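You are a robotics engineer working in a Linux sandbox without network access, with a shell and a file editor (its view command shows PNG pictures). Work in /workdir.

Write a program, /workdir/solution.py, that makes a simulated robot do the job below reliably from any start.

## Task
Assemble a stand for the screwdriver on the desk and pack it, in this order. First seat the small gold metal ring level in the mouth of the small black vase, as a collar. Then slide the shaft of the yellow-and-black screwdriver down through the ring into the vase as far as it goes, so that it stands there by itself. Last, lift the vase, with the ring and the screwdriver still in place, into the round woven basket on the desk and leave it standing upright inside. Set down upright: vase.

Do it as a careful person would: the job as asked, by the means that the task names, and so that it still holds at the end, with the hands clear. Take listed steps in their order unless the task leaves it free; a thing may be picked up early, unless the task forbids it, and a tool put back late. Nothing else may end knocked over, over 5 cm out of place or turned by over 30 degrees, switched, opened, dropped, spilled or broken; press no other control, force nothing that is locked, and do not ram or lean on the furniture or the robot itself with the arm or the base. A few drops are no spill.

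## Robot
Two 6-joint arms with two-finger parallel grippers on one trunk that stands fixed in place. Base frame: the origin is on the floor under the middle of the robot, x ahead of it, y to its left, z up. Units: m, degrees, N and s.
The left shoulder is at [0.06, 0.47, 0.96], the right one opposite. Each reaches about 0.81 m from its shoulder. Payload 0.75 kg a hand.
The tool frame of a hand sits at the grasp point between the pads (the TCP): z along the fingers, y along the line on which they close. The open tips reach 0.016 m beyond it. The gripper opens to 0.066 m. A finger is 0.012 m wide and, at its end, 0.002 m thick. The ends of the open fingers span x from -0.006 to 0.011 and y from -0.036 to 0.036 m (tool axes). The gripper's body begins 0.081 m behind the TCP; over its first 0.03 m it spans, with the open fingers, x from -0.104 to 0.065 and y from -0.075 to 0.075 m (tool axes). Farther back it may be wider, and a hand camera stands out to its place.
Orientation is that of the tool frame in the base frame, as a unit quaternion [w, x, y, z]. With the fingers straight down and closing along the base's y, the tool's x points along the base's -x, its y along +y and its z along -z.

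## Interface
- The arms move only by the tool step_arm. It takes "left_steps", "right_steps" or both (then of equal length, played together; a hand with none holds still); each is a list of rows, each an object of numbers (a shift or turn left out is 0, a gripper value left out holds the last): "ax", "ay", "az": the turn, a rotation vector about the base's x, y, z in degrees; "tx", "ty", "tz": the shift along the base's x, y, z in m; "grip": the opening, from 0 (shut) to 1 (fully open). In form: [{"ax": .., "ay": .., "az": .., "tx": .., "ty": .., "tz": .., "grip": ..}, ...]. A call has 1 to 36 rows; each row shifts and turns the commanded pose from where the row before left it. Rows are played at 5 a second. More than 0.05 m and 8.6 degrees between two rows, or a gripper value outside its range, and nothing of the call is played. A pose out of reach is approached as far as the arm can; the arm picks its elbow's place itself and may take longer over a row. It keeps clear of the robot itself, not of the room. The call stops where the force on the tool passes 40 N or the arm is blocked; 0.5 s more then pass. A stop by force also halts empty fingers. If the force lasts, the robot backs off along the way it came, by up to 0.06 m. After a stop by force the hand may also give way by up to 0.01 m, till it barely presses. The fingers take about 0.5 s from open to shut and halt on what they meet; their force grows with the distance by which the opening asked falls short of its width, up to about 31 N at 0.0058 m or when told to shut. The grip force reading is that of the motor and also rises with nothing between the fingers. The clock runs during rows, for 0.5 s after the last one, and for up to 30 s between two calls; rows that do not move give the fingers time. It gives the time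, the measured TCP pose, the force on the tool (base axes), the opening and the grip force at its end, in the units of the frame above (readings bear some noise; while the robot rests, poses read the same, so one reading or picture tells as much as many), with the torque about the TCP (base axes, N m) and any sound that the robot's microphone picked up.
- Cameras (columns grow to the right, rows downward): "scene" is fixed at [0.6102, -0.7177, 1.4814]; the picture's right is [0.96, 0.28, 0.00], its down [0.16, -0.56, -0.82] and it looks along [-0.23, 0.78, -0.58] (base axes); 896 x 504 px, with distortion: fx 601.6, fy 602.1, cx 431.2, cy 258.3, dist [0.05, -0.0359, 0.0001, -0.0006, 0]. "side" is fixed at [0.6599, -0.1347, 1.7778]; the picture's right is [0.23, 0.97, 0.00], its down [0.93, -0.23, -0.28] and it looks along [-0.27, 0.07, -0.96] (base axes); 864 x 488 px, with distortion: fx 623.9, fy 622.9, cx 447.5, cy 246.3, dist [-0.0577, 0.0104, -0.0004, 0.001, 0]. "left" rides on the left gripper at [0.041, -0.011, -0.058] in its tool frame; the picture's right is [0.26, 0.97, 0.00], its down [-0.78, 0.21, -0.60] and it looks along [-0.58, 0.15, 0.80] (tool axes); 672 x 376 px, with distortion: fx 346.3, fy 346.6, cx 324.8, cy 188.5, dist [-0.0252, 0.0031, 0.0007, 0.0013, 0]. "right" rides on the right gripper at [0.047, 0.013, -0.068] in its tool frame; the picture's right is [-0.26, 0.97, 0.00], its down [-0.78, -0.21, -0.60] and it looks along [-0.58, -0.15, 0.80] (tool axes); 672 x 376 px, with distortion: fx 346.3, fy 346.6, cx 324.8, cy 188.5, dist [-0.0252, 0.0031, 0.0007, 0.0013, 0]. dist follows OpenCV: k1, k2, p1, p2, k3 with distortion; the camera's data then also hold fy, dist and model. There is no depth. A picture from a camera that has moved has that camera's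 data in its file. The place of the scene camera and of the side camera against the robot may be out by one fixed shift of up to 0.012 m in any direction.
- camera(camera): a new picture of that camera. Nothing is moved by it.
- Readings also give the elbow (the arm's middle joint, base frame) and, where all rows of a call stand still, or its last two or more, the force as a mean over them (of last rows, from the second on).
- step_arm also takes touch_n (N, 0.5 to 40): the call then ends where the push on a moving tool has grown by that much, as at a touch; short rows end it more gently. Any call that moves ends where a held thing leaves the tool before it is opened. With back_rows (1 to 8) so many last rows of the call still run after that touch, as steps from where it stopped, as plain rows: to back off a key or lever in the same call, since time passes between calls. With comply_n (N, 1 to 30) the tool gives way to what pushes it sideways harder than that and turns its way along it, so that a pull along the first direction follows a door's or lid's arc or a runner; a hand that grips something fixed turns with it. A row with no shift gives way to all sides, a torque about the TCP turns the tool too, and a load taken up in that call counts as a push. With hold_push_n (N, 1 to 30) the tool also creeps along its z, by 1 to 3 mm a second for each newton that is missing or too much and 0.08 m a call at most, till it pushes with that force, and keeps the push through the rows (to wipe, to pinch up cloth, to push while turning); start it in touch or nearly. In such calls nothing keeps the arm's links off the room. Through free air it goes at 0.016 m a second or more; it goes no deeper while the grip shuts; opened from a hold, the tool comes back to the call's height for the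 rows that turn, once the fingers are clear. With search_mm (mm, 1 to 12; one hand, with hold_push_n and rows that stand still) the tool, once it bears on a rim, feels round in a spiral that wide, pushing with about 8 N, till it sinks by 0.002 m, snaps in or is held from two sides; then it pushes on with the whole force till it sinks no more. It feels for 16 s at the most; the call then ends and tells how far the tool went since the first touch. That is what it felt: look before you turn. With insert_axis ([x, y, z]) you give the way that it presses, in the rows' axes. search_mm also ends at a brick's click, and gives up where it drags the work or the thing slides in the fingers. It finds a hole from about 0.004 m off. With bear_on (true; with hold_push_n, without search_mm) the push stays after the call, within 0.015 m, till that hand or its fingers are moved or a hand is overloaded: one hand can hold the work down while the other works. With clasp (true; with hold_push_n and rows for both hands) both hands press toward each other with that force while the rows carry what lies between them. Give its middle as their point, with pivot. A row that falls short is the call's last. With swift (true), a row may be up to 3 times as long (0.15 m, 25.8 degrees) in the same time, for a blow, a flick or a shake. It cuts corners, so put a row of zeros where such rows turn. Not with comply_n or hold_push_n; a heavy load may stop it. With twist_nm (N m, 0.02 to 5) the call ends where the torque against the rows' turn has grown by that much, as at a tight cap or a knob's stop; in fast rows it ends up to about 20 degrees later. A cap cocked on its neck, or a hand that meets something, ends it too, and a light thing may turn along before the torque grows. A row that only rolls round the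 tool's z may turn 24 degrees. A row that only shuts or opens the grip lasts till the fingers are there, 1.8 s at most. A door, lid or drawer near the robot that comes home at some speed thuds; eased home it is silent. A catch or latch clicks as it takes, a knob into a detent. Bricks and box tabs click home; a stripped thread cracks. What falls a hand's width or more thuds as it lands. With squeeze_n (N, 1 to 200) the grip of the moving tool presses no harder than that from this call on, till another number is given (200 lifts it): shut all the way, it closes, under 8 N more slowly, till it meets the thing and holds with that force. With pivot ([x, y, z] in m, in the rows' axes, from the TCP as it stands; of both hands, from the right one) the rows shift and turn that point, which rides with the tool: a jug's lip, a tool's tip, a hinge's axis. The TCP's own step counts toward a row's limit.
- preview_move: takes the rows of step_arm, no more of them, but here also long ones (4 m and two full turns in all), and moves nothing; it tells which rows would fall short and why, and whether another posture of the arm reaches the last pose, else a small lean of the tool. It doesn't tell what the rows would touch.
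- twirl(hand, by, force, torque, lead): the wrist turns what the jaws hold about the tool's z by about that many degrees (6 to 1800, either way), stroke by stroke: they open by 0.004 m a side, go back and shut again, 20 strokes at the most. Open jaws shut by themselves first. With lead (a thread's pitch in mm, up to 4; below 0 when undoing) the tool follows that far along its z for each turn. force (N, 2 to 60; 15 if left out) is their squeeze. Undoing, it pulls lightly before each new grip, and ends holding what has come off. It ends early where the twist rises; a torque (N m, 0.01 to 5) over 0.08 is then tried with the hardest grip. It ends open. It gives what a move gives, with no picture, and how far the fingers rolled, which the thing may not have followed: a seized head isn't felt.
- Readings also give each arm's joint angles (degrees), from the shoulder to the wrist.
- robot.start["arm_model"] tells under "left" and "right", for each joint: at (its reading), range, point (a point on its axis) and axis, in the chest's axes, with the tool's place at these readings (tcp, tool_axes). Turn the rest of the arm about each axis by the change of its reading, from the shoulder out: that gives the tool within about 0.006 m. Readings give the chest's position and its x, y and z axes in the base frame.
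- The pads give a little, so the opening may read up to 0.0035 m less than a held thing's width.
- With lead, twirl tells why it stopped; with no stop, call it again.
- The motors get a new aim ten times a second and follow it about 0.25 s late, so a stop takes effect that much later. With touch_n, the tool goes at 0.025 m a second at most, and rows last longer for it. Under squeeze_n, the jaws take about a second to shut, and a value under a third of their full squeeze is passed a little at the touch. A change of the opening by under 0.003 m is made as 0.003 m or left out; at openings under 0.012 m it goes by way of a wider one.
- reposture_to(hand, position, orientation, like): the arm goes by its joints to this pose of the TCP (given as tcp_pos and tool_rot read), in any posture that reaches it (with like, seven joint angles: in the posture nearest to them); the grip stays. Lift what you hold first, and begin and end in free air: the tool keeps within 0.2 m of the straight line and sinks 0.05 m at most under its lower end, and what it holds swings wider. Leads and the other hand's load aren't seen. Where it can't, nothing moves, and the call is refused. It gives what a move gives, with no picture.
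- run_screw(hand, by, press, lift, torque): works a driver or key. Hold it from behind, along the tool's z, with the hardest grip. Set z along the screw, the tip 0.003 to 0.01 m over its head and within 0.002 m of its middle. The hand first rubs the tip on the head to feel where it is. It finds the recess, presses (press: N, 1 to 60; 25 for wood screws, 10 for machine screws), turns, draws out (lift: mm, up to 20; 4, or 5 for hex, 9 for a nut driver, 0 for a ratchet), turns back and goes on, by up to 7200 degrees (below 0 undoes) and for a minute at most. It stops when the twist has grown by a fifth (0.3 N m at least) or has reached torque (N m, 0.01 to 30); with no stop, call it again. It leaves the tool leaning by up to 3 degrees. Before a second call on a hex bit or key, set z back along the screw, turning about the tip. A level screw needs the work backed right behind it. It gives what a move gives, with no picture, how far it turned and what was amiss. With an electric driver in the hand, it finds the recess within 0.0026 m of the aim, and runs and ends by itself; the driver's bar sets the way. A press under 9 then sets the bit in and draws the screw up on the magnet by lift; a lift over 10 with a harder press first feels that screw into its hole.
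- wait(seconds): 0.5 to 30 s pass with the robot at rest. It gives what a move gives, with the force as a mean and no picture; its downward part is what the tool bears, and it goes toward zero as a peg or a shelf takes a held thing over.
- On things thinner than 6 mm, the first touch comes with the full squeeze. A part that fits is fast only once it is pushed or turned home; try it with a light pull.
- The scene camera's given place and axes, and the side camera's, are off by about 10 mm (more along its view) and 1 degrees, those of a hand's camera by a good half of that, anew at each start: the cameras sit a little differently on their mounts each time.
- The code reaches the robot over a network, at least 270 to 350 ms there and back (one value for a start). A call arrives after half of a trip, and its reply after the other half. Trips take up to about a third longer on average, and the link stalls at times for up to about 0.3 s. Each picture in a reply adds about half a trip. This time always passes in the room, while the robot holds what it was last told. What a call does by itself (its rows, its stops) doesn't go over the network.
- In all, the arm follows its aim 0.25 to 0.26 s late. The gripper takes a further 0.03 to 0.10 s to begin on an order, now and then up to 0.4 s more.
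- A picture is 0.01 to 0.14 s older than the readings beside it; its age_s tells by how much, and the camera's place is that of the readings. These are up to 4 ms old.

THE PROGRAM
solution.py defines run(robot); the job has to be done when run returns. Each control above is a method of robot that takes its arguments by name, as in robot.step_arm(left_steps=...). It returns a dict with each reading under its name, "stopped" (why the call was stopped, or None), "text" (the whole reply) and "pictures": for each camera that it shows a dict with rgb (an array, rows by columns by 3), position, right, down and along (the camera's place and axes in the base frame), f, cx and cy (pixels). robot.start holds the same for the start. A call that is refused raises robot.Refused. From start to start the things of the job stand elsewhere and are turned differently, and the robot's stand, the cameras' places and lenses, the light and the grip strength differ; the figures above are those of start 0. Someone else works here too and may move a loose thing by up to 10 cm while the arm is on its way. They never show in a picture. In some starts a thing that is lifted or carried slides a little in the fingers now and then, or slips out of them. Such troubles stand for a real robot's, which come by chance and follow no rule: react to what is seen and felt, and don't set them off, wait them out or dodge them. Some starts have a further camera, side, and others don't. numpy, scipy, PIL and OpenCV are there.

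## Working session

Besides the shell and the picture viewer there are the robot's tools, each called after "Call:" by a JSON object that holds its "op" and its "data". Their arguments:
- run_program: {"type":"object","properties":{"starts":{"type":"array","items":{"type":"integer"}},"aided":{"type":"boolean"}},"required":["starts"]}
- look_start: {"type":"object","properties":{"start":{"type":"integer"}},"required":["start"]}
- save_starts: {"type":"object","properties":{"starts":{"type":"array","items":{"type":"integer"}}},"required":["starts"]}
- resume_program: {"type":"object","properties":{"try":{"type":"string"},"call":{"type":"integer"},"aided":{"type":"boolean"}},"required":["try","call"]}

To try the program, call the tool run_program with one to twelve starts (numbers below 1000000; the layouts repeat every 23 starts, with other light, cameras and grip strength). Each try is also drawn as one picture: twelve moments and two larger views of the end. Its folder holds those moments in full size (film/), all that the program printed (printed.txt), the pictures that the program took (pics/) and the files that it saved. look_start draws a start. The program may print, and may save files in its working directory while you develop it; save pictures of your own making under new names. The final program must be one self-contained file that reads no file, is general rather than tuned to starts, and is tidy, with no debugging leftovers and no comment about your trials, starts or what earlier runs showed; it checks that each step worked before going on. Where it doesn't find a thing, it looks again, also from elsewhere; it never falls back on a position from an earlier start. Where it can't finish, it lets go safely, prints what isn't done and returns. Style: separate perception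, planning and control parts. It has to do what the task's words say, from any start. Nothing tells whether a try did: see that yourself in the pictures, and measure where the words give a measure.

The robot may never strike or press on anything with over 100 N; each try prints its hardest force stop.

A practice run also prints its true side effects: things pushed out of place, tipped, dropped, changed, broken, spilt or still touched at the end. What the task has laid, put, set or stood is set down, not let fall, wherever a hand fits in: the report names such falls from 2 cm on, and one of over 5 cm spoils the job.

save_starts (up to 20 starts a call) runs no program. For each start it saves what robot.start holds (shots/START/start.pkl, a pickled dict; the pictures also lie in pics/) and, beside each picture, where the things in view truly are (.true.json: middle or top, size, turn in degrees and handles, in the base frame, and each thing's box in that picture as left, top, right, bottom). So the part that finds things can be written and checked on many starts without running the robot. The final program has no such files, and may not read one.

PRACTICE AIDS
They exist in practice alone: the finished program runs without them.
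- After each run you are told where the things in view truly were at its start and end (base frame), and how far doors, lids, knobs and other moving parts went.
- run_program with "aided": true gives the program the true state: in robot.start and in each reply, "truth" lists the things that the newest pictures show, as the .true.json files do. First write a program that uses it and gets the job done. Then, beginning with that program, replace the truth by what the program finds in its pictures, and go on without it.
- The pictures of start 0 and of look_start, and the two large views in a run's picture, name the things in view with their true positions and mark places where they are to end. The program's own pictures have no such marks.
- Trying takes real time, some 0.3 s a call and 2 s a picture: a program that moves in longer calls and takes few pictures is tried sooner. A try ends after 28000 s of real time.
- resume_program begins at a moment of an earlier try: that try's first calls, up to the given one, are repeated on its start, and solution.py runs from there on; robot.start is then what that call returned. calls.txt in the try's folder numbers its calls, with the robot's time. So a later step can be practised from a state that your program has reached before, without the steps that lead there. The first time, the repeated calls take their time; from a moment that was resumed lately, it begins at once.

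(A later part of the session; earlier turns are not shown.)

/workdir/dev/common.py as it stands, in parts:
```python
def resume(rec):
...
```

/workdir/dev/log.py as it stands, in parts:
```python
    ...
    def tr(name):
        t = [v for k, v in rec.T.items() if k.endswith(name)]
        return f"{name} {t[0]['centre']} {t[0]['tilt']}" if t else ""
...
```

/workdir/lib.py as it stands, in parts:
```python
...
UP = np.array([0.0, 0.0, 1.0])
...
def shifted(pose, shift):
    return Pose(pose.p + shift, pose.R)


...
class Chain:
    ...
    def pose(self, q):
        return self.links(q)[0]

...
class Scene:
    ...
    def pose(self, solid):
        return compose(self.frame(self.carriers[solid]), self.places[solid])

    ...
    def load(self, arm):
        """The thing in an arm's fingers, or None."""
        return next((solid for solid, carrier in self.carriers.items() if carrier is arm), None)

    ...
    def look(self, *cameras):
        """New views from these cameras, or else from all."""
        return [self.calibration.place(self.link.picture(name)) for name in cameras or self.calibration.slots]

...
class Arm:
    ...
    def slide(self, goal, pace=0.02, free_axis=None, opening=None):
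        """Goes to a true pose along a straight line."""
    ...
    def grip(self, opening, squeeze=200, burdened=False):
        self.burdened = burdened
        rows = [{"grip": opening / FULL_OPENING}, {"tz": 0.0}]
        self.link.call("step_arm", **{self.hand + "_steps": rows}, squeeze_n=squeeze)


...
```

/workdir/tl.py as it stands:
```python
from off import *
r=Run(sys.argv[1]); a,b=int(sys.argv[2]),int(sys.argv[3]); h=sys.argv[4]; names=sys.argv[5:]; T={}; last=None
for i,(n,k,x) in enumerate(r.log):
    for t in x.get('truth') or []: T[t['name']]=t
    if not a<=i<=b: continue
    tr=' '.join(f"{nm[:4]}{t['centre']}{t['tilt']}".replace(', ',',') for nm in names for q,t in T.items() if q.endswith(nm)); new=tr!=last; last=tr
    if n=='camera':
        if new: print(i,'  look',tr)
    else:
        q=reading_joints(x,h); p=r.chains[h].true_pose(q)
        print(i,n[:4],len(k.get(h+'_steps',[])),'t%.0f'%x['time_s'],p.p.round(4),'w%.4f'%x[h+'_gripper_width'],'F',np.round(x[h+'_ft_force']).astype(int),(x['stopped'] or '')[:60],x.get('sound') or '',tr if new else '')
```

```bash
cd /workdir && cat src/10_geometry.py
```

```text
"""Builds a screwdriver stand from a vase and a ring, and packs it into a basket.

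The parts, in order: geometry, calibration, perception, planning, control, and the job itself.
Lengths are in metres and angles in radians, unless a name says otherwise.
"""
from collections import namedtuple
from functools import cached_property
from itertools import combinations, product

import cv2
import numpy as np
from scipy import ndimage
from scipy.optimize import least_squares
from scipy.spatial.transform import Rotation

# ======================================================================================
# Geometry
# ======================================================================================

HANDS = ("left", "right")
DESK_Z = 0.80
UP = np.array([0.0, 0.0, 1.0])
JOINTS = [0, 1, 3, 4, 5, 6]  # the entries of a seven-joint reading that really turn

Pose = namedtuple("Pose", "p R")

# The corners of the near and the far finger as the hand's camera sees them, in the tool frame;
# y is counted outward from the finger's pad.
FINGER_OUTLINES = np.array([[[14.6, 10.2, -9.4], [9.9, -0.3, 14.2], [0.1, -0.6, 13.3], [-14.6, 3.5, -29.4]],
                            [[14.3, 9.7, -9.6], [8.9, -0.5, 15.8], [-0.8, -1.0, 14.7], [-14.4, 1.9, -29.3]]]) / 1000
# Spheres (x, y, z, radius) that wrap a finger, with y counted as above, and the body of the hand.
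FINGER_SPHERES = np.array([[4, 1.5, 12, 4], [2.5, 4, 2, 7], [-3, 8, -10, 7], [5, 8, -10, 7], [-7, 11, -22, 8.5],
                           [7, 11, -22, 8.5], [-11, 15.5, -36, 11], [11, 15.5, -36, 11], [-16, 17, -52, 11],
                           [0, 17, -52, 11], [16, 17, -52, 11], [-9, 17, -68, 12], [9, 17, -68, 12]]) / 1000
HAND_SPHERES = np.array([[0, y, -88, 20] for y in (-57, -28, 0, 28, 57)]
                        + [[x, side * y, z, r] for side in (-1, 1)
                           for x, y, z, r in ((49, 11, -80, 15), (-87, 16, -108, 20), (-66, 12, -116, 18))]
                        + [[-32, 0, -100, 18], [-30, 0, -120, 20], [0, 0, -115, 25], [0, 0, -145, 36], [0, 0, -175, 33]]) / 1000
FINGER_COUNT = 2 * len(FINGER_SPHERES)
PAD_MIDDLE = 0.003  # the middle of a fingertip along the tool's x
TIP_LENGTH = 0.016  # how far the fingertips reach beyond the TCP
FULL_OPENING = 0.066


class Setback(Exception):
    """A step did not work out, but may be tried again."""


def unit(v):
    v = np.asarray(v, float)
    return v / np.maximum(np.linalg.norm(v, axis=-1, keepdims=True), 1e-12)


def turn(vector):
    """The rotation matrix of a rotation vector."""
    return cv2.Rodrigues(np.asarray(vector, float))[0]


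def turn_vector(matrix):
    return Rotation.from_matrix(matrix).as_rotvec()


def angle_between(a, b):
    return float(np.arccos(np.clip(unit(a) @ unit(b), -1, 1)))


def heading(yaw):
    return np.array([np.cos(yaw), np.sin(yaw), 0.0])


def frame_about(axis):
    """A rotation matrix whose third column is the axis."""
    z = unit(axis)
    x = unit(np.cross([0.0, 1.0, 0.0] if abs(z[1]) < 0.9 else UP, z))
    return np.column_stack([x, np.cross(z, x), z])


def tool_axes(yaw, tilt, roll=0.0):
    """Fingers down, leant toward the heading by tilt, then rocked about that heading by roll."""
    return turn(UP * yaw) @ turn([roll, 0, 0]) @ turn([0, -tilt, 0]) @ np.diag([-1.0, 1.0, -1.0])


def compose(outer, inner):
    """The pose of something that is given in the frame of another pose."""
    return Pose(outer.p + outer.R @ inner.p, outer.R @ inner.R)


def inverse(pose):
    return Pose(-pose.R.T @ pose.p, pose.R.T)


def shifted(pose, shift):
    return Pose(pose.p + shift, pose.R)


def eased(count):
    """Shares of a way, from its first step to its end, with shorter steps at both ends."""
    if count < 3:
        return np.arange(1, count + 1) / count
    steps = np.r_[0.5, np.ones(count - 1), 0.5]
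    return np.cumsum(steps) / steps.sum()


def reading_pose(reading, hand):
    w, x, y, z = reading[hand + "_tool_rot"]
    return Pose(np.array(reading[hand + "_tcp_pos"], float), Rotation.from_quat([x, y, z, w]).as_matrix())


def reading_joints(reading, hand):
    return np.radians(np.array(reading[hand + "_joint angles"], float)[JOINTS])


def finger_corners(hand, opening):
    """The corners of both fingers' outlines in the tool frame."""
    corners = FINGER_OUTLINES.copy()
    corners[..., 1] = (corners[..., 1] + opening / 2) * np.array([[1], [-1]]) * (1 if hand == "right" else -1)
    return corners


class Chain:
    """The kinematics of one arm, with the zero errors of its joints once they are calibrated."""

    def __init__(self, start, hand):
        model = start["arm_model"][hand]
        chest = np.array(start["chest position"], float)
        self.home = np.radians(np.array(model["at"])[JOINTS])
        self.limits = np.radians(np.array(model["range"])[JOINTS])
        self.points = np.array(model["point"])[JOINTS] + chest
        self.axes = unit(np.array(model["axis"])[JOINTS])
        self.tool = Pose(np.array(model["tcp"]) + chest,
                         Rotation.from_matrix(np.array(model["tool_axes"]).T).as_matrix())
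        self.shoulder = self.points[1]
        self.zero_error = np.zeros(6)

    def links(self, q):
        """The tool's pose, and a point on each joint's axis and that axis, for joint angles q."""
        R, t, points, axes = np.eye(3), np.zeros(3), [], []
        for point, axis, angle in zip(self.points, self.axes, q - self.home):
            points.append(R @ point + t)
            axes.append(R @ axis)
            R = R @ turn(axis * angle)
            t = points[-1] - R @ point
        return Pose(R @ self.tool.p + t, R @ self.tool.R), np.array(points), np.array(axes)

    def pose(self, q):
        return self.links(q)[0]

    def true_pose(self, q):
        """Where the tool really is when the joints read q."""
        return self.pose(q + self.zero_error)

    def spheres(self, q, opening):
        """Centres and radii of spheres that wrap the fingers, the hand and the arm, in that order."""
        tool, points, _ = self.links(q + self.zero_error)
        finger = FINGER_SPHERES + [0, opening / 2, 0, 0]
        hand = np.vstack([finger, finger * [1, -1, 1, 1], HAND_SPHERES])
        arm = np.vstack([np.linspace(points[4], points[2], 9), np.linspace(points[2], points[1], 7)])
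        return np.vstack([tool.p + hand[:, :3] @ tool.R.T, arm]), np.r_[hand[:, 3], [0.034] * 9, [0.05] * 7]

    def correction(self, q, zero_error=None):
        """The rigid motion (R, t) that takes what is read at joint angles q to what is true."""
        read = self.pose(q)
        true = self.pose(q + (self.zero_error if zero_error is None else zero_error))
        R = true.R @ read.R.T
        return R, true.p - R @ read.p

    def allows(self, q):
        return bool(np.all(q > self.limits[:, 0] + 0.05) and np.all(q < self.limits[:, 1] - 0.05))

    def postures(self, goal):
        """The joint readings, one for each way that the wrist can bend, that put the tool at a true pose."""
        wrist = goal.p + goal.R @ self.tool.R.T @ (self.points[4] - self.tool.p)
        lengths = np.linalg.norm(self.points[[2, 4]] - self.points[[1, 2]], axis=1)
        if np.linalg.norm(wrist - self.shoulder) > lengths.sum() - 0.002:
            return []
        q = np.r_[self.home[:3], 0.0, 0.0, 0.0]
        for _ in range(20):
            pose, points, axes = self.links(q)
            if np.linalg.norm(wrist - points[4]) < 1e-4:
                break
            step = np.linalg.lstsq(np.cross(axes[:3], points[4] - points[:3]).T, wrist - points[4], rcond=None)[0]
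            q[:3] += np.clip(step, -0.4, 0.4)
        else:
            return []
        frame = np.column_stack([axes[3], axes[4], np.cross(axes[3], axes[4])])
        M = frame.T @ goal.R @ pose.R.T @ frame
        found = [np.r_[q[:3], np.arctan2(s * M[1, 0], -s * M[2, 0]), s * np.arccos(np.clip(M[0, 0], -1, 1)),
                       np.arctan2(s * M[0, 1], s * M[0, 2])] - self.zero_error for s in (1, -1)]
        return [q for q in found if self.allows(q)]

    def solve(self, goal, seed, free_axis=None):
        """Joint readings near the seed that put the tool at a true pose, or None.

        With free_axis the tool may end turned about that axis, and the forearm keeps its roll.
        """
        q = np.array(seed, float)
        keep = np.eye(3) if free_axis is None else frame_about(free_axis)[:, :2].T
        moving = [0, 1, 2, 3, 4, 5] if free_axis is None else [0, 1, 2, 4, 5]
        for _ in range(40):
            pose, points, axes = self.links(q + self.zero_error)
            if free_axis is None:
                twist = turn_vector(goal.R @ pose.R.T)
            else:
                twist = np.cross(pose.R @ goal.R.T @ free_axis, free_axis)
            miss = np.r_[goal.p - pose.p, 0.2 * keep @ twist]
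            if np.abs(miss).max() < 2e-5:
                return q if self.allows(q) else None
            jacobian = np.vstack([np.cross(axes, pose.p - points).T, 0.2 * keep @ axes.T])[:, moving]
            step = np.linalg.solve(jacobian.T @ jacobian + 2e-6 * np.eye(len(moving)), jacobian.T @ miss)
            q[moving] += step * min(1.0, 0.4 / max(np.abs(step).max(), 1e-9))
        return None


class View:
    """One picture together with the best known place of its camera."""

    def __init__(self, name, picture, reading):
        self.name = name
        self.rgb = np.asarray(picture["rgb"])
        self.height, self.width = self.rgb.shape[:2]
        self.K = np.array([[picture["f"], 0, picture["cx"]],
                           [0, picture.get("fy", picture["f"]), picture["cy"]], [0, 0, 1.0]])
        self.dist = np.array(picture.get("dist", np.zeros(5)), float)
        axes = np.column_stack([picture["right"], picture["down"], picture["along"]])
        self.given = Pose(np.array(picture["position"], float), Rotation.from_matrix(axes).as_matrix())
        self.p, self.R = self.given
        self.joints = {hand: reading_joints(reading, hand) for hand in HANDS}
        self.openings = {hand: reading[hand + "_gripper_width"] for hand in HANDS}
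        self.tool = reading_pose(reading, name) if name in HANDS else None
        self.depth = np.full((self.height, self.width), 9.0, np.float32)  # how far the robot leaves the view free

    @cached_property
    def colours(self):
        """The logarithms of red, green and blue, and a measure of yellowness that shadows change little."""
        logs = np.log(cv2.GaussianBlur(self.rgb.astype(np.float32), (0, 0), 0.8) + 12)
        return np.dstack([logs, logs @ np.float32([-0.8, 1.8, -1.0])])

    def sees(self, points):
        """Which of the points lie in the picture and are not hidden by the robot."""
        uv = np.rint(self.project(points)).astype(int)
        inside = np.all((uv >= 2) & (uv < [self.width - 2, self.height - 2]), axis=-1)
        uv[~inside] = 0
        return inside & ((points - self.p) @ self.R[:, 2] < self.depth[uv[..., 1], uv[..., 0]])

    def pixels(self, local):
        """The pixels of points that are given in the camera's own axes."""
        depth = np.maximum(local[..., 2], 1e-3)
        x, y = local[..., 0] / depth, local[..., 1] / depth
        r2 = np.minimum(x * x + y * y, 1.6)
        k1, k2, p1, p2, k3 = self.dist
        radial = 1 + r2 * (k1 + r2 * (k2 + r2 * k3))
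        u = x * radial + 2 * p1 * x * y + p2 * (r2 + 2 * x * x)
        v = y * radial + p1 * (r2 + 2 * y * y) + 2 * p2 * x * y
        uv = np.stack([self.K[0, 0] * u + self.K[0, 2], self.K[1, 1] * v + self.K[1, 2]], -1)
        return np.where(local[..., 2:] > 1e-3, np.clip(uv, -2e4, 2e4), -2e4)

    def project(self, points):
        return self.pixels((np.asarray(points, float) - self.p) @ self.R)

    def local_rays(self, uv):
        flat = cv2.undistortPoints(np.asarray(uv, float).reshape(-1, 1, 2), self.K, self.dist).reshape(-1, 2)
        return np.column_stack([flat, np.ones(len(flat))])

    def pixel_size(self, point):
        """The width that one pixel covers at a point."""
        return float(np.linalg.norm(point - self.p)) / self.K[0, 0]


def sample(image, uv, outside=0.0):
    """Bilinear look-up of an image at an array of pixel places."""
    shape = uv.shape[:-1]
    flat = uv.reshape(-1, 2).astype(np.float32)
    count = len(flat)
    grid = np.resize(flat, (count // 1024 + 1, 1024, 2))
    values = cv2.remap(image, grid, None, cv2.INTER_LINEAR, borderValue=(outside,) * 4)
    return values.reshape(-1, *image.shape[2:])[:count].reshape(*shape, *image.shape[2:])


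def desk_grid(cell, z=DESK_Z, x_range=(0.2, 0.85), y_range=(-0.6, 0.45)):
    """A regular grid of points over the working area, indexed [x, y]."""
    x, y = np.meshgrid(np.arange(*x_range, cell), np.arange(*y_range, cell), indexing="ij")
    return np.stack([x, y, np.full_like(x, z)], -1)
```

```bash
cd /workdir && cat dev/common.py; cat build.py; cat mkstate.py; ls; ls dev; python3 tl.py 030_start44 170 182 right vase scre
```

```text
def resume(rec):
    rec.start["pictures"] = dict.fromkeys(rec.start["cameras"])
    job = Job(rec); rec.start["pictures"] = {}
    cal, scene = job.calibration, job.scene; cal.values = STATE["cal"]
    for h in HANDS: cal.chains[h].zero_error = cal.values[cal.slots[h]][6:].copy()
    named = {s.name: s for s in GUESSES} | job.arms | {None: None}
    for n, c, p in STATE["snap"] or []:
        scene.carriers[named[n]], scene.places[named[n]] = named[c], Pose(*p); scene.lost.discard(named[n]); scene.portraits[named[n]] = {}
        if c: scene.handled.add(named[n])
    scene.clutter = Clutter.__new__(Clutter); scene.clutter.corner = desk_grid(CELL)[0, 0, :2]; scene.clutter.gaps = np.ones((2, 2))
    return job
def tr(rec, name):
    t = [v for k, v in rec.T.items() if k.endswith(name)][0]; return f"{name} {t['centre']} tilt {t['tilt']}"
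def est(job, s):
    p = job.scene.pose(s); return f"{s.name[:5]} {centre_of(s, p).round(4)} {np.degrees(lean(p)):.0f}"
import glob,sys
s='\n\n'.join(open(f).read() for f in sorted(glob.glob('/workdir/src/*.py')))
open('/workdir/lib.py','w').write(s)
if len(sys.argv)>1: s+='\n\n'+''.join(open(f'/workdir/dev/{n}.py').read()+'\n' for n in sys.argv[1:])+'\n\n'+open('/workdir/dev/recorder.py').read()
open('/workdir/solution.py','w').write(s)
import pickle,sys,base64
log,notes=pickle.load(open(f'/workdir/runs/{sys.argv[1]}/log.pkl','rb')); n=int(sys.argv[2])
s=log[0][2]; start={k:s[k] for k in ('arm_model','chest position')}; start['pictures']={}; start['cameras']=s.get('cameras') or list(s['pictures'])
st=dict(start=start,cal=notes['cal'],snap=notes.get('snap',{}).get(n))
open('/workdir/dev/state.py','w').write('import pickle as _p, base64 as _b\nSTATE = _p.loads(_b.b64decode(%r))\n'%base64.b64encode(pickle.dumps(st)))
__pycache__
a1.py
a2.py
a3.py
a4.py
a5.py
ba.py
build.py
camvar.py
crops.py
dev
devlib.py
ev.py
fing.py
fing2.py
fit1.py
kin.py
layouts.npy
lib.py
mkstate.py
mont.py
off.py
pics
prof.py
runs
sfm.py
shots
solution.py
src
start0
survey.py
t1.py
t10.py
t11.py
t12.py
t13.py
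t14.py
t15.py
t16.py
t17.py
t18.py
t19.py
t2.py
t20.py
t3.py
t4.py
t5.py
t6.py
t7.py
t8.py
t9.py
tab.py
tl.py
v
all.py
common.py
fine.py
fing.py
geo.py
lift.py
log.py
press.py
recorder.py
ring.py
state.py
surv.py
170 step 3 t262 [0.3611 0.0595 0.9055] w0.0659 F [ -8 -15   2]   vase[0.37,0.08,0.855]0
175 step 3 t265 [0.371  0.0802 0.8934] w0.0659 F [ -9 -14   1]   
176 step 2 t267 [0.3706 0.0812 0.8945] w0.0432 F [-4 -6  5]   vase[0.368,0.081,0.856]1
177 step 7 t270 [0.3692 0.0812 0.991 ] w0.0230 F [ -1   0 -10]   vase[0.376,0.097,0.857]5
178   look vase[0.376,0.098,0.857]4
182 step 27 t281 [ 0.5246 -0.2391  0.9931] w0.0223 F [ 6  5 -8]   vase[0.501,-0.049,0.834]102
```

```bash
cd /workdir && cat dev/recorder.py dev/log.py dev/lift.py; ls runs | tail -15; sed -n 170,180p runs/030_start44/calls.txt | cut -c1-400
```

```text
import pickle as _pickle, traceback as _tb
np.set_printoptions(precision=4, suppress=True, linewidth=200)
_scenes = []; _init = Scene.__init__
def _hook(self, *a): _init(self, *a); _scenes.append(self)
Scene.__init__ = _hook
class Recorder:
    def __init__(s, robot):
        s.robot, s.start, s.Refused = robot, robot.start, robot.Refused
        if "STATE" in globals(): s.start = {**STATE["start"], **{k: v for k, v in robot.start.items() if k != "pictures"}}
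        s.log = [("start", {}, s.start)]; s.T = {}; s.see(robot.start); s.notes = {"snap": {}}
    def see(s, r):
        for t in r.get("truth") or []: s.T[t["name"]] = t
    def __getattr__(s, name):
        def f(**k):
            s.snap()
            r = getattr(s.robot, name)(**k); s.log.append((name, k, r)); s.see(r); return r
        return f
    def snap(s):
        if _scenes:
            c = _scenes[-1]; s.notes["cal"] = c.calibration.values
            s.notes["snap"][len(s.log) - 1] = [(k.name, getattr(v, "name", getattr(v, "hand", None)), tuple(c.places[k])) for k, v in c.carriers.items()]
    def save(s): s.snap(); _pickle.dump((s.log, s.notes), open("log.pkl", "wb"))
def run(robot):
    rec = Recorder(robot)
    try: main(rec)
    except Exception: _tb.print_exc(file=__import__("sys").stdout)
    finally: rec.save()
_run = run
def main(rec):
    import builtins
    step = Job.step; trail = []
    def tr(name):
        t = [v for k, v in rec.T.items() if k.endswith(name)]
        return f"{name} {t[0]['centre']} {t[0]['tilt']}" if t else ""
    for n in "get_bearings find take seat_ring level_ring stand_driver pack_vase put_back check_result".split():
        def wrap(f, n=n):
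            def g(self, *a):
                rec.notes.setdefault("steps", []).append((len(rec.log) - 1, n, getattr(a[0], "name", getattr(a[0], "hand", "")) if a else ""))
                return f(self, *a)
            return g
        setattr(Job, n, wrap(getattr(Job, n)))
    def pr(s): builtins.print(len(rec.log) - 1, s); rec.notes.setdefault("said", []).append((len(rec.log) - 1, s))
    globals()["print"] = pr
    try: _run(rec)
    finally: globals()["print"] = builtins.print
    print(" ".join(f"{i}:{n[:4]}{'-' + a[0] if a else ''}" for i, n, a in rec.notes["steps"]))
def main(rec):
    job = resume(rec); arm = job.arms["right"]; home = arm.pose; arm.burdened = True
    def n_stops(): return sum(1 for n, k, x in rec.log if x.get("stopped"))
    def go(tag, pose, pace=.015):
        t0 = job.link.reading["time_s"]
        try: arm.slide(pose, pace, UP)
        except Setback: tag += " FAIL"
        x = job.link.reading
        print(tag, "%.0fs" % (x["time_s"] - t0), np.degrees(arm.joints).round()[1:3], np.round(x["right_ft_force"]), n_stops(), end=" | ")
    hops = in_hops
    go("lift", shifted(home, .09 * UP), .02)
    for d in (.004, .007, .0095):
        for name, f in (("hop", hops), ("straight", lambda s, p: p)):
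            globals()["in_hops"] = lambda s, p: p
            go("out", shifted(home, [d, 2 * d, .09]))
            globals()["in_hops"] = f
            go(name, shifted(home, [0, -.03, .09])); print()
029_start24
029_start30
029_start31
029_start35
029_start41
030_start42
030_start43
030_start44
030_start45
030_start48
030_start49
030_start50
030_start51
030_start55
030_start56
170 261.9 s step_arm
171 262.2 s camera
172 262.6 s camera
173 263.1 s camera
174 263.6 s camera
175 265.4 s step_arm
176 267.3 s step_arm
177 270.0 s step_arm
178 270.3 s camera
179 270.8 s camera
180 271.3 s camera
```

```bash
cd /workdir && cat > dev/slip.py <<'EOF'
def main(rec):
    job = resume(rec); arm = job.arms["right"]; job.scene.look("scene")
    def say(tag):
        x = job.link.reading; job.scene.look("scene")
        print(tag, "t%.1f" % x["time_s"], arm.pose.p, "w", arm.opening, "gf", x["right_grasp_force"], tr(rec, "vase"), tr(rec, "screwdriver"), tr(rec, "ring"))
    say("before")
    arm.grip(0.035, burdened=True); say("grip")
    try: arm.slide(shifted(arm.pose, .09 * UP), .02, UP)
    except Setback as e: print(e)
    say("lift")
    print([(n, x.get("stopped")) for n, k, x in rec.log if x.get("stopped")])
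EOF
python3 mkstate.py 030_start44 175 && python3 build.py state common slip
```

```text
(no output)
```

Call:
{"op": "resume_program", "data": {"try": "030_start44", "call": 175, "aided": true}}

```text
start 44: the program ran to its end; ended at 274 s after 9 calls; force stops 0; side effects: clay vase was let fall 3 cm into its place; picture: runs/031_start44/film.png
truly, at the start (base frame, m): throwing ring middle [0.4, -0.04, 0.805], turned 0.0 degrees; clay vase middle [0.37, 0.08, 0.855], turned 0.0 degrees; cross screwdriver middle [0.53, -0.12, 0.815], turned 0.0 degrees; coiled basket middle [0.522, -0.243, 0.835], turned -92.0 degrees; display turntable switch middle [0.486, 0.06, 0.846], turned to -0.0 degrees (shut 0.0, open 36.0); voice fader middle [0.402, -0.37, 0.85], slid to 0.0 (shut 0.0, open 0.064); clay hen middle [0.38, 0.24, 0.848], turned -90.0 degrees; keys fader middle [0.402, -0.426, 0.85], slid to 0.0 (shut 0.0, open 0.064); voice bass knob middle [0.51, -0.37, 0.85], turned to 130.0 degrees (shut 0.0, open 260.0); tape fader middle [0.402, -0.482, 0.85], slid to 0.0 (shut 0.0, open 0.064); voice treble knob middle [0.562, -0.37, 0.85], turned to 130.0 degrees (shut 0.0, open 260.0); keys bass knob middle [0.51, -0.426, 0.85], turned to 130.0 degrees (shut 0.0, open 260.0); display turntable middle [0.59, 0.13, 0.817], turned -90.0 degrees; display turntable plate middle [0.61, 0.13, 0.841], turned to 0.0 degrees (shut 0.0, open 360.0); keys treble knob middle [0.562, -0.426, 0.85], turned to 130.0 degrees (shut 0.0, open 260.0); voice gain knob middle [0.614, -0.37, 0.85], turned to 0.0 degrees (shut 0.0, open 260.0)
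truly, at the end (base frame, m): throwing ring middle [0.373, 0.1, 0.908], turned -13.0 degrees; clay vase middle [0.373, 0.1, 0.855], turned -13.0 degrees; cross screwdriver middle [0.369, 0.103, 0.909], turned 101.0 degrees; coiled basket middle [0.522, -0.243, 0.835], turned -92.0 degrees; display turntable switch middle [0.486, 0.06, 0.846], turned to -0.0 degrees (shut 0.0, open 36.0); clay hen middle [0.38, 0.24, 0.848], turned -90.0 degrees; display turntable middle [0.59, 0.13, 0.817], turned -90.0 degrees; display turntable plate middle [0.61, 0.13, 0.841], turned to 0.0 degrees (shut 0.0, open 360.0); right wardrobe door middle [0.334, 0.67, 1.14], turned to 0.0 degrees (shut 0.0, open 108.0)
truly, parts that move: display turntable switch turns from 0 (shut) to 36 (open) degrees: -0 at the start, -0 to -0 on the way, -0 at the end; voice fader slides from 0 (shut) to 64 (open) mm: 0 at the start, 0 to 0 on the way, 0 at the end; keys fader slides from 0 (shut) to 64 (open) mm: 0 at the start, 0 to 0 on the way, 0 at the end; voice bass knob turns from 0 (shut) to 260 (open) degrees: 130 at the start, 130 to 130 on the way, 130 at the end; tape fader slides from 0 (shut) to 64 (open) mm: 0 at the start, 0 to 0 on the way, 0 at the end; voice treble knob turns from 0 (shut) to 260 (open) degrees: 130 at the start, 130 to 130 on the way, 130 at the end; keys bass knob turns from 0 (shut) to 260 (open) degrees: 130 at the start, 130 to 130 on the way, 130 at the end; display turntable plate turns from 0 (shut) to 360 (open) degrees: 0 at the start, 0 to 0 on the way, 0 at the end
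before t267.4 [0.3707 0.0812 0.8936] w 0.0659 gf 0.0 vase [0.37, 0.08, 0.855] tilt 0 screwdriver [0.367, 0.081, 0.909] tilt 91 ring [0.37, 0.08, 0.908] tilt 0
grip t269.8 [0.3716 0.081  0.8945] w 0.0432 gf 23.6 vase [0.369, 0.081, 0.856] tilt 1 screwdriver [0.365, 0.082, 0.909] tilt 93 ring [0.368, 0.081, 0.908] tilt 1
the right arm was stopped in row 7 (right hand): the held thing left the tool; the commanded pose is now the measured one
lift t273.8 [0.3714 0.0815 0.9921] w 0.0349 gf 0.0 vase [0.373, 0.1, 0.855] tilt 0 screwdriver [0.369, 0.103, 0.909] tilt 84 ring [0.373, 0.1, 0.908] tilt 0
[('step_arm', 'stopped in row 7 (right hand): the held thing left the tool; the commanded pose is now the measured one')]
```

```bash
cd /workdir
cat > t21.py <<'EOF'
import pickle,glob,numpy as np
for f in sorted(glob.glob('runs/029_*/log.pkl')+glob.glob('runs/030_*/log.pkl')):
    log,notes=pickle.load(open(f,'rb')); out={}
    for i,(n,k,r) in enumerate(log):
        for name,c,p in notes['snap'].get(i,[]):
            if c in('left','right') and c+'_gripper_width' in r: out.setdefault(name[:4],[]).append((r[c+'_gripper_width'],r[c+'_grasp_force']))
    print(f[5:17],{k:(round(min(a for a,b in v),4),round(max(a for a,b in v),4),round(np.median([b for a,b in v]))) for k,v in out.items()})
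EOF
python3 t21.py
```

```text
029_start23/ {'ring': (0.0405, 0.0405, 17), 'scre': (0.0301, 0.0301, 28), 'vase': (0.0432, 0.0432, 28)}
029_start24/ {'ring': (0.0403, 0.0408, 18), 'scre': (0.03, 0.03, 23), 'vase': (0.043, 0.0457, 23)}
029_start30/ {'ring': (0.0406, 0.0408, 19), 'scre': (0.03, 0.03, 32), 'vase': (0.043, 0.043, 31)}
029_start31/ {'ring': (0.0401, 0.0401, 19), 'scre': (0.0311, 0.0313, 33), 'vase': (0.0428, 0.0428, 33)}
029_start35/ {'ring': (0.0403, 0.0403, 22), 'scre': (0.0265, 0.0265, 22), 'vase': (0.0429, 0.0429, 22)}
029_start41/ {'ring': (0.0404, 0.0404, 21), 'scre': (0.0313, 0.0314, 21), 'vase': (0.0432, 0.0436, 20)}
030_start42/ {'ring': (0.0408, 0.0408, 18), 'scre': (0.0, 0.0303, 23), 'vase': (0.0425, 0.0428, 23)}
030_start43/ {'ring': (0.0406, 0.0406, 19), 'scre': (0.0301, 0.0301, 33), 'vase': (0.0432, 0.0432, 33)}
030_start44/ {'ring': (0.0407, 0.0407, 19), 'scre': (0.0302, 0.0302, 29), 'vase': (0.0212, 0.0432, 29)}
030_start45/ {'ring': (0.0407, 0.0407, 19), 'scre': (0.0, 0.032, 33), 'vase': (0.0425, 0.0425, 33)}
030_start48/ {'ring': (0.0405, 0.0405, 19), 'scre': (0.0288, 0.0305, 33), 'vase': (0.0425, 0.043, 31)}
030_start49/ {'ring': (0.0405, 0.0405, 19), 'scre': (0.0258, 0.0259, 33), 'vase': (0.0426, 0.0426, 33)}
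030_start50/ {'ring': (0.0406, 0.0406, 19), 'scre': (0.0249, 0.0249, 33), 'vase': (0.0431, 0.0437, 32)}
030_start51/ {'ring': (0.0406, 0.0406, 19), 'scre': (0.03, 0.03, 24), 'vase': (0.0423, 0.0434, 21)}
030_start55/ {'ring': (0.0403, 0.0403, 19), 'scre': (0.0314, 0.0314, 33), 'vase': (0.0432, 0.0435, 32)}
030_start56/ {'ring': (0.0403, 0.0403, 19), 'scre': (0.0301, 0.0301, 33), 'vase': (0.0429, 0.0451, 33)}
```

```bash
cd /workdir && python3 - <<'EOF'
import pickle
log,notes=pickle.load(open('runs/030_start44/log.pkl','rb'))
for i in range(174,184): n,k,r=log[i]; print(i,n,r.get('right_gripper_width'),r.get('right_grasp_force'))
log,notes=pickle.load(open('runs/031_start44/log.pkl','rb'))
for i,(n,k,r) in enumerate(log): print(i,n,r.get('right_gripper_width'),r.get('right_grasp_force'), r.get('time_s'))
print([r['text'] for n,k,r in log if r.get('stopped')][0][:900])
EOF
```

```text
174 camera None None
175 step_arm 0.0659 0.0
176 step_arm 0.0432 29.2
177 step_arm 0.023 28.8
178 camera None None
179 camera None None
180 camera None None
181 camera None None
182 step_arm 0.0223 29.1
183 camera None None
0 start 0.0659 0.2 265.4
1 reposture_to 0.0659 0.1 266.4
2 reposture_to 0.0659 0.0 267.4
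3 camera None None None
4 camera None None None
5 step_arm 0.0432 23.6 269.8
6 camera None None None
7 step_arm 0.0349 0.0 272.8
8 reposture_to 0.0349 0.0 273.8
9 camera None None None
time_s: 272.8
left_tcp_pos: [0.1729, 0.2546, 1.1203]
left_tool_rot: [0.088, 0.455, 0.884, -0.062]
left_ft_force: [0.0, -1.3, 1.3]
left_torque: [0.11, 0.07, 0.01]
left_gripper_width: 0.0655
left_grasp_force: 0.0
left_joint angles: [62.3, -28.8, 0.0, 106.6, 0.0, 90.0, 7.8]
left_elbow: [0.0169, 0.552, 1.252]
right_tcp_pos: [0.3701, 0.0808, 0.99]
right_tool_rot: [0.432, -0.417, 0.754, 0.265]
right_ft_force: [0.1, 0.1, 2.5]
right_torque: [-0.4, 0.18, 0.02]
right_gripper_width: 0.0349
right_grasp_force: 0.0
right_joint angles: [60.6, 25.3, 0.0, 87.9, -0.8, 5.9, 3.4]
right_elbow: [0.149, -0.3109, 1.2059]
right joints allow a turn about the tool's z of: [180.0, -190.0]
chest position: [0.0, -0.0001, 0.9601]
chest axes: [[1.0, 0.0, 0.0], [0.0, 1.0, 0.0], [0.0, 0.0, 1.0]]
stopped in row 7 (right hand): the held thing left the tool; the commanded pose is now the measured one
```

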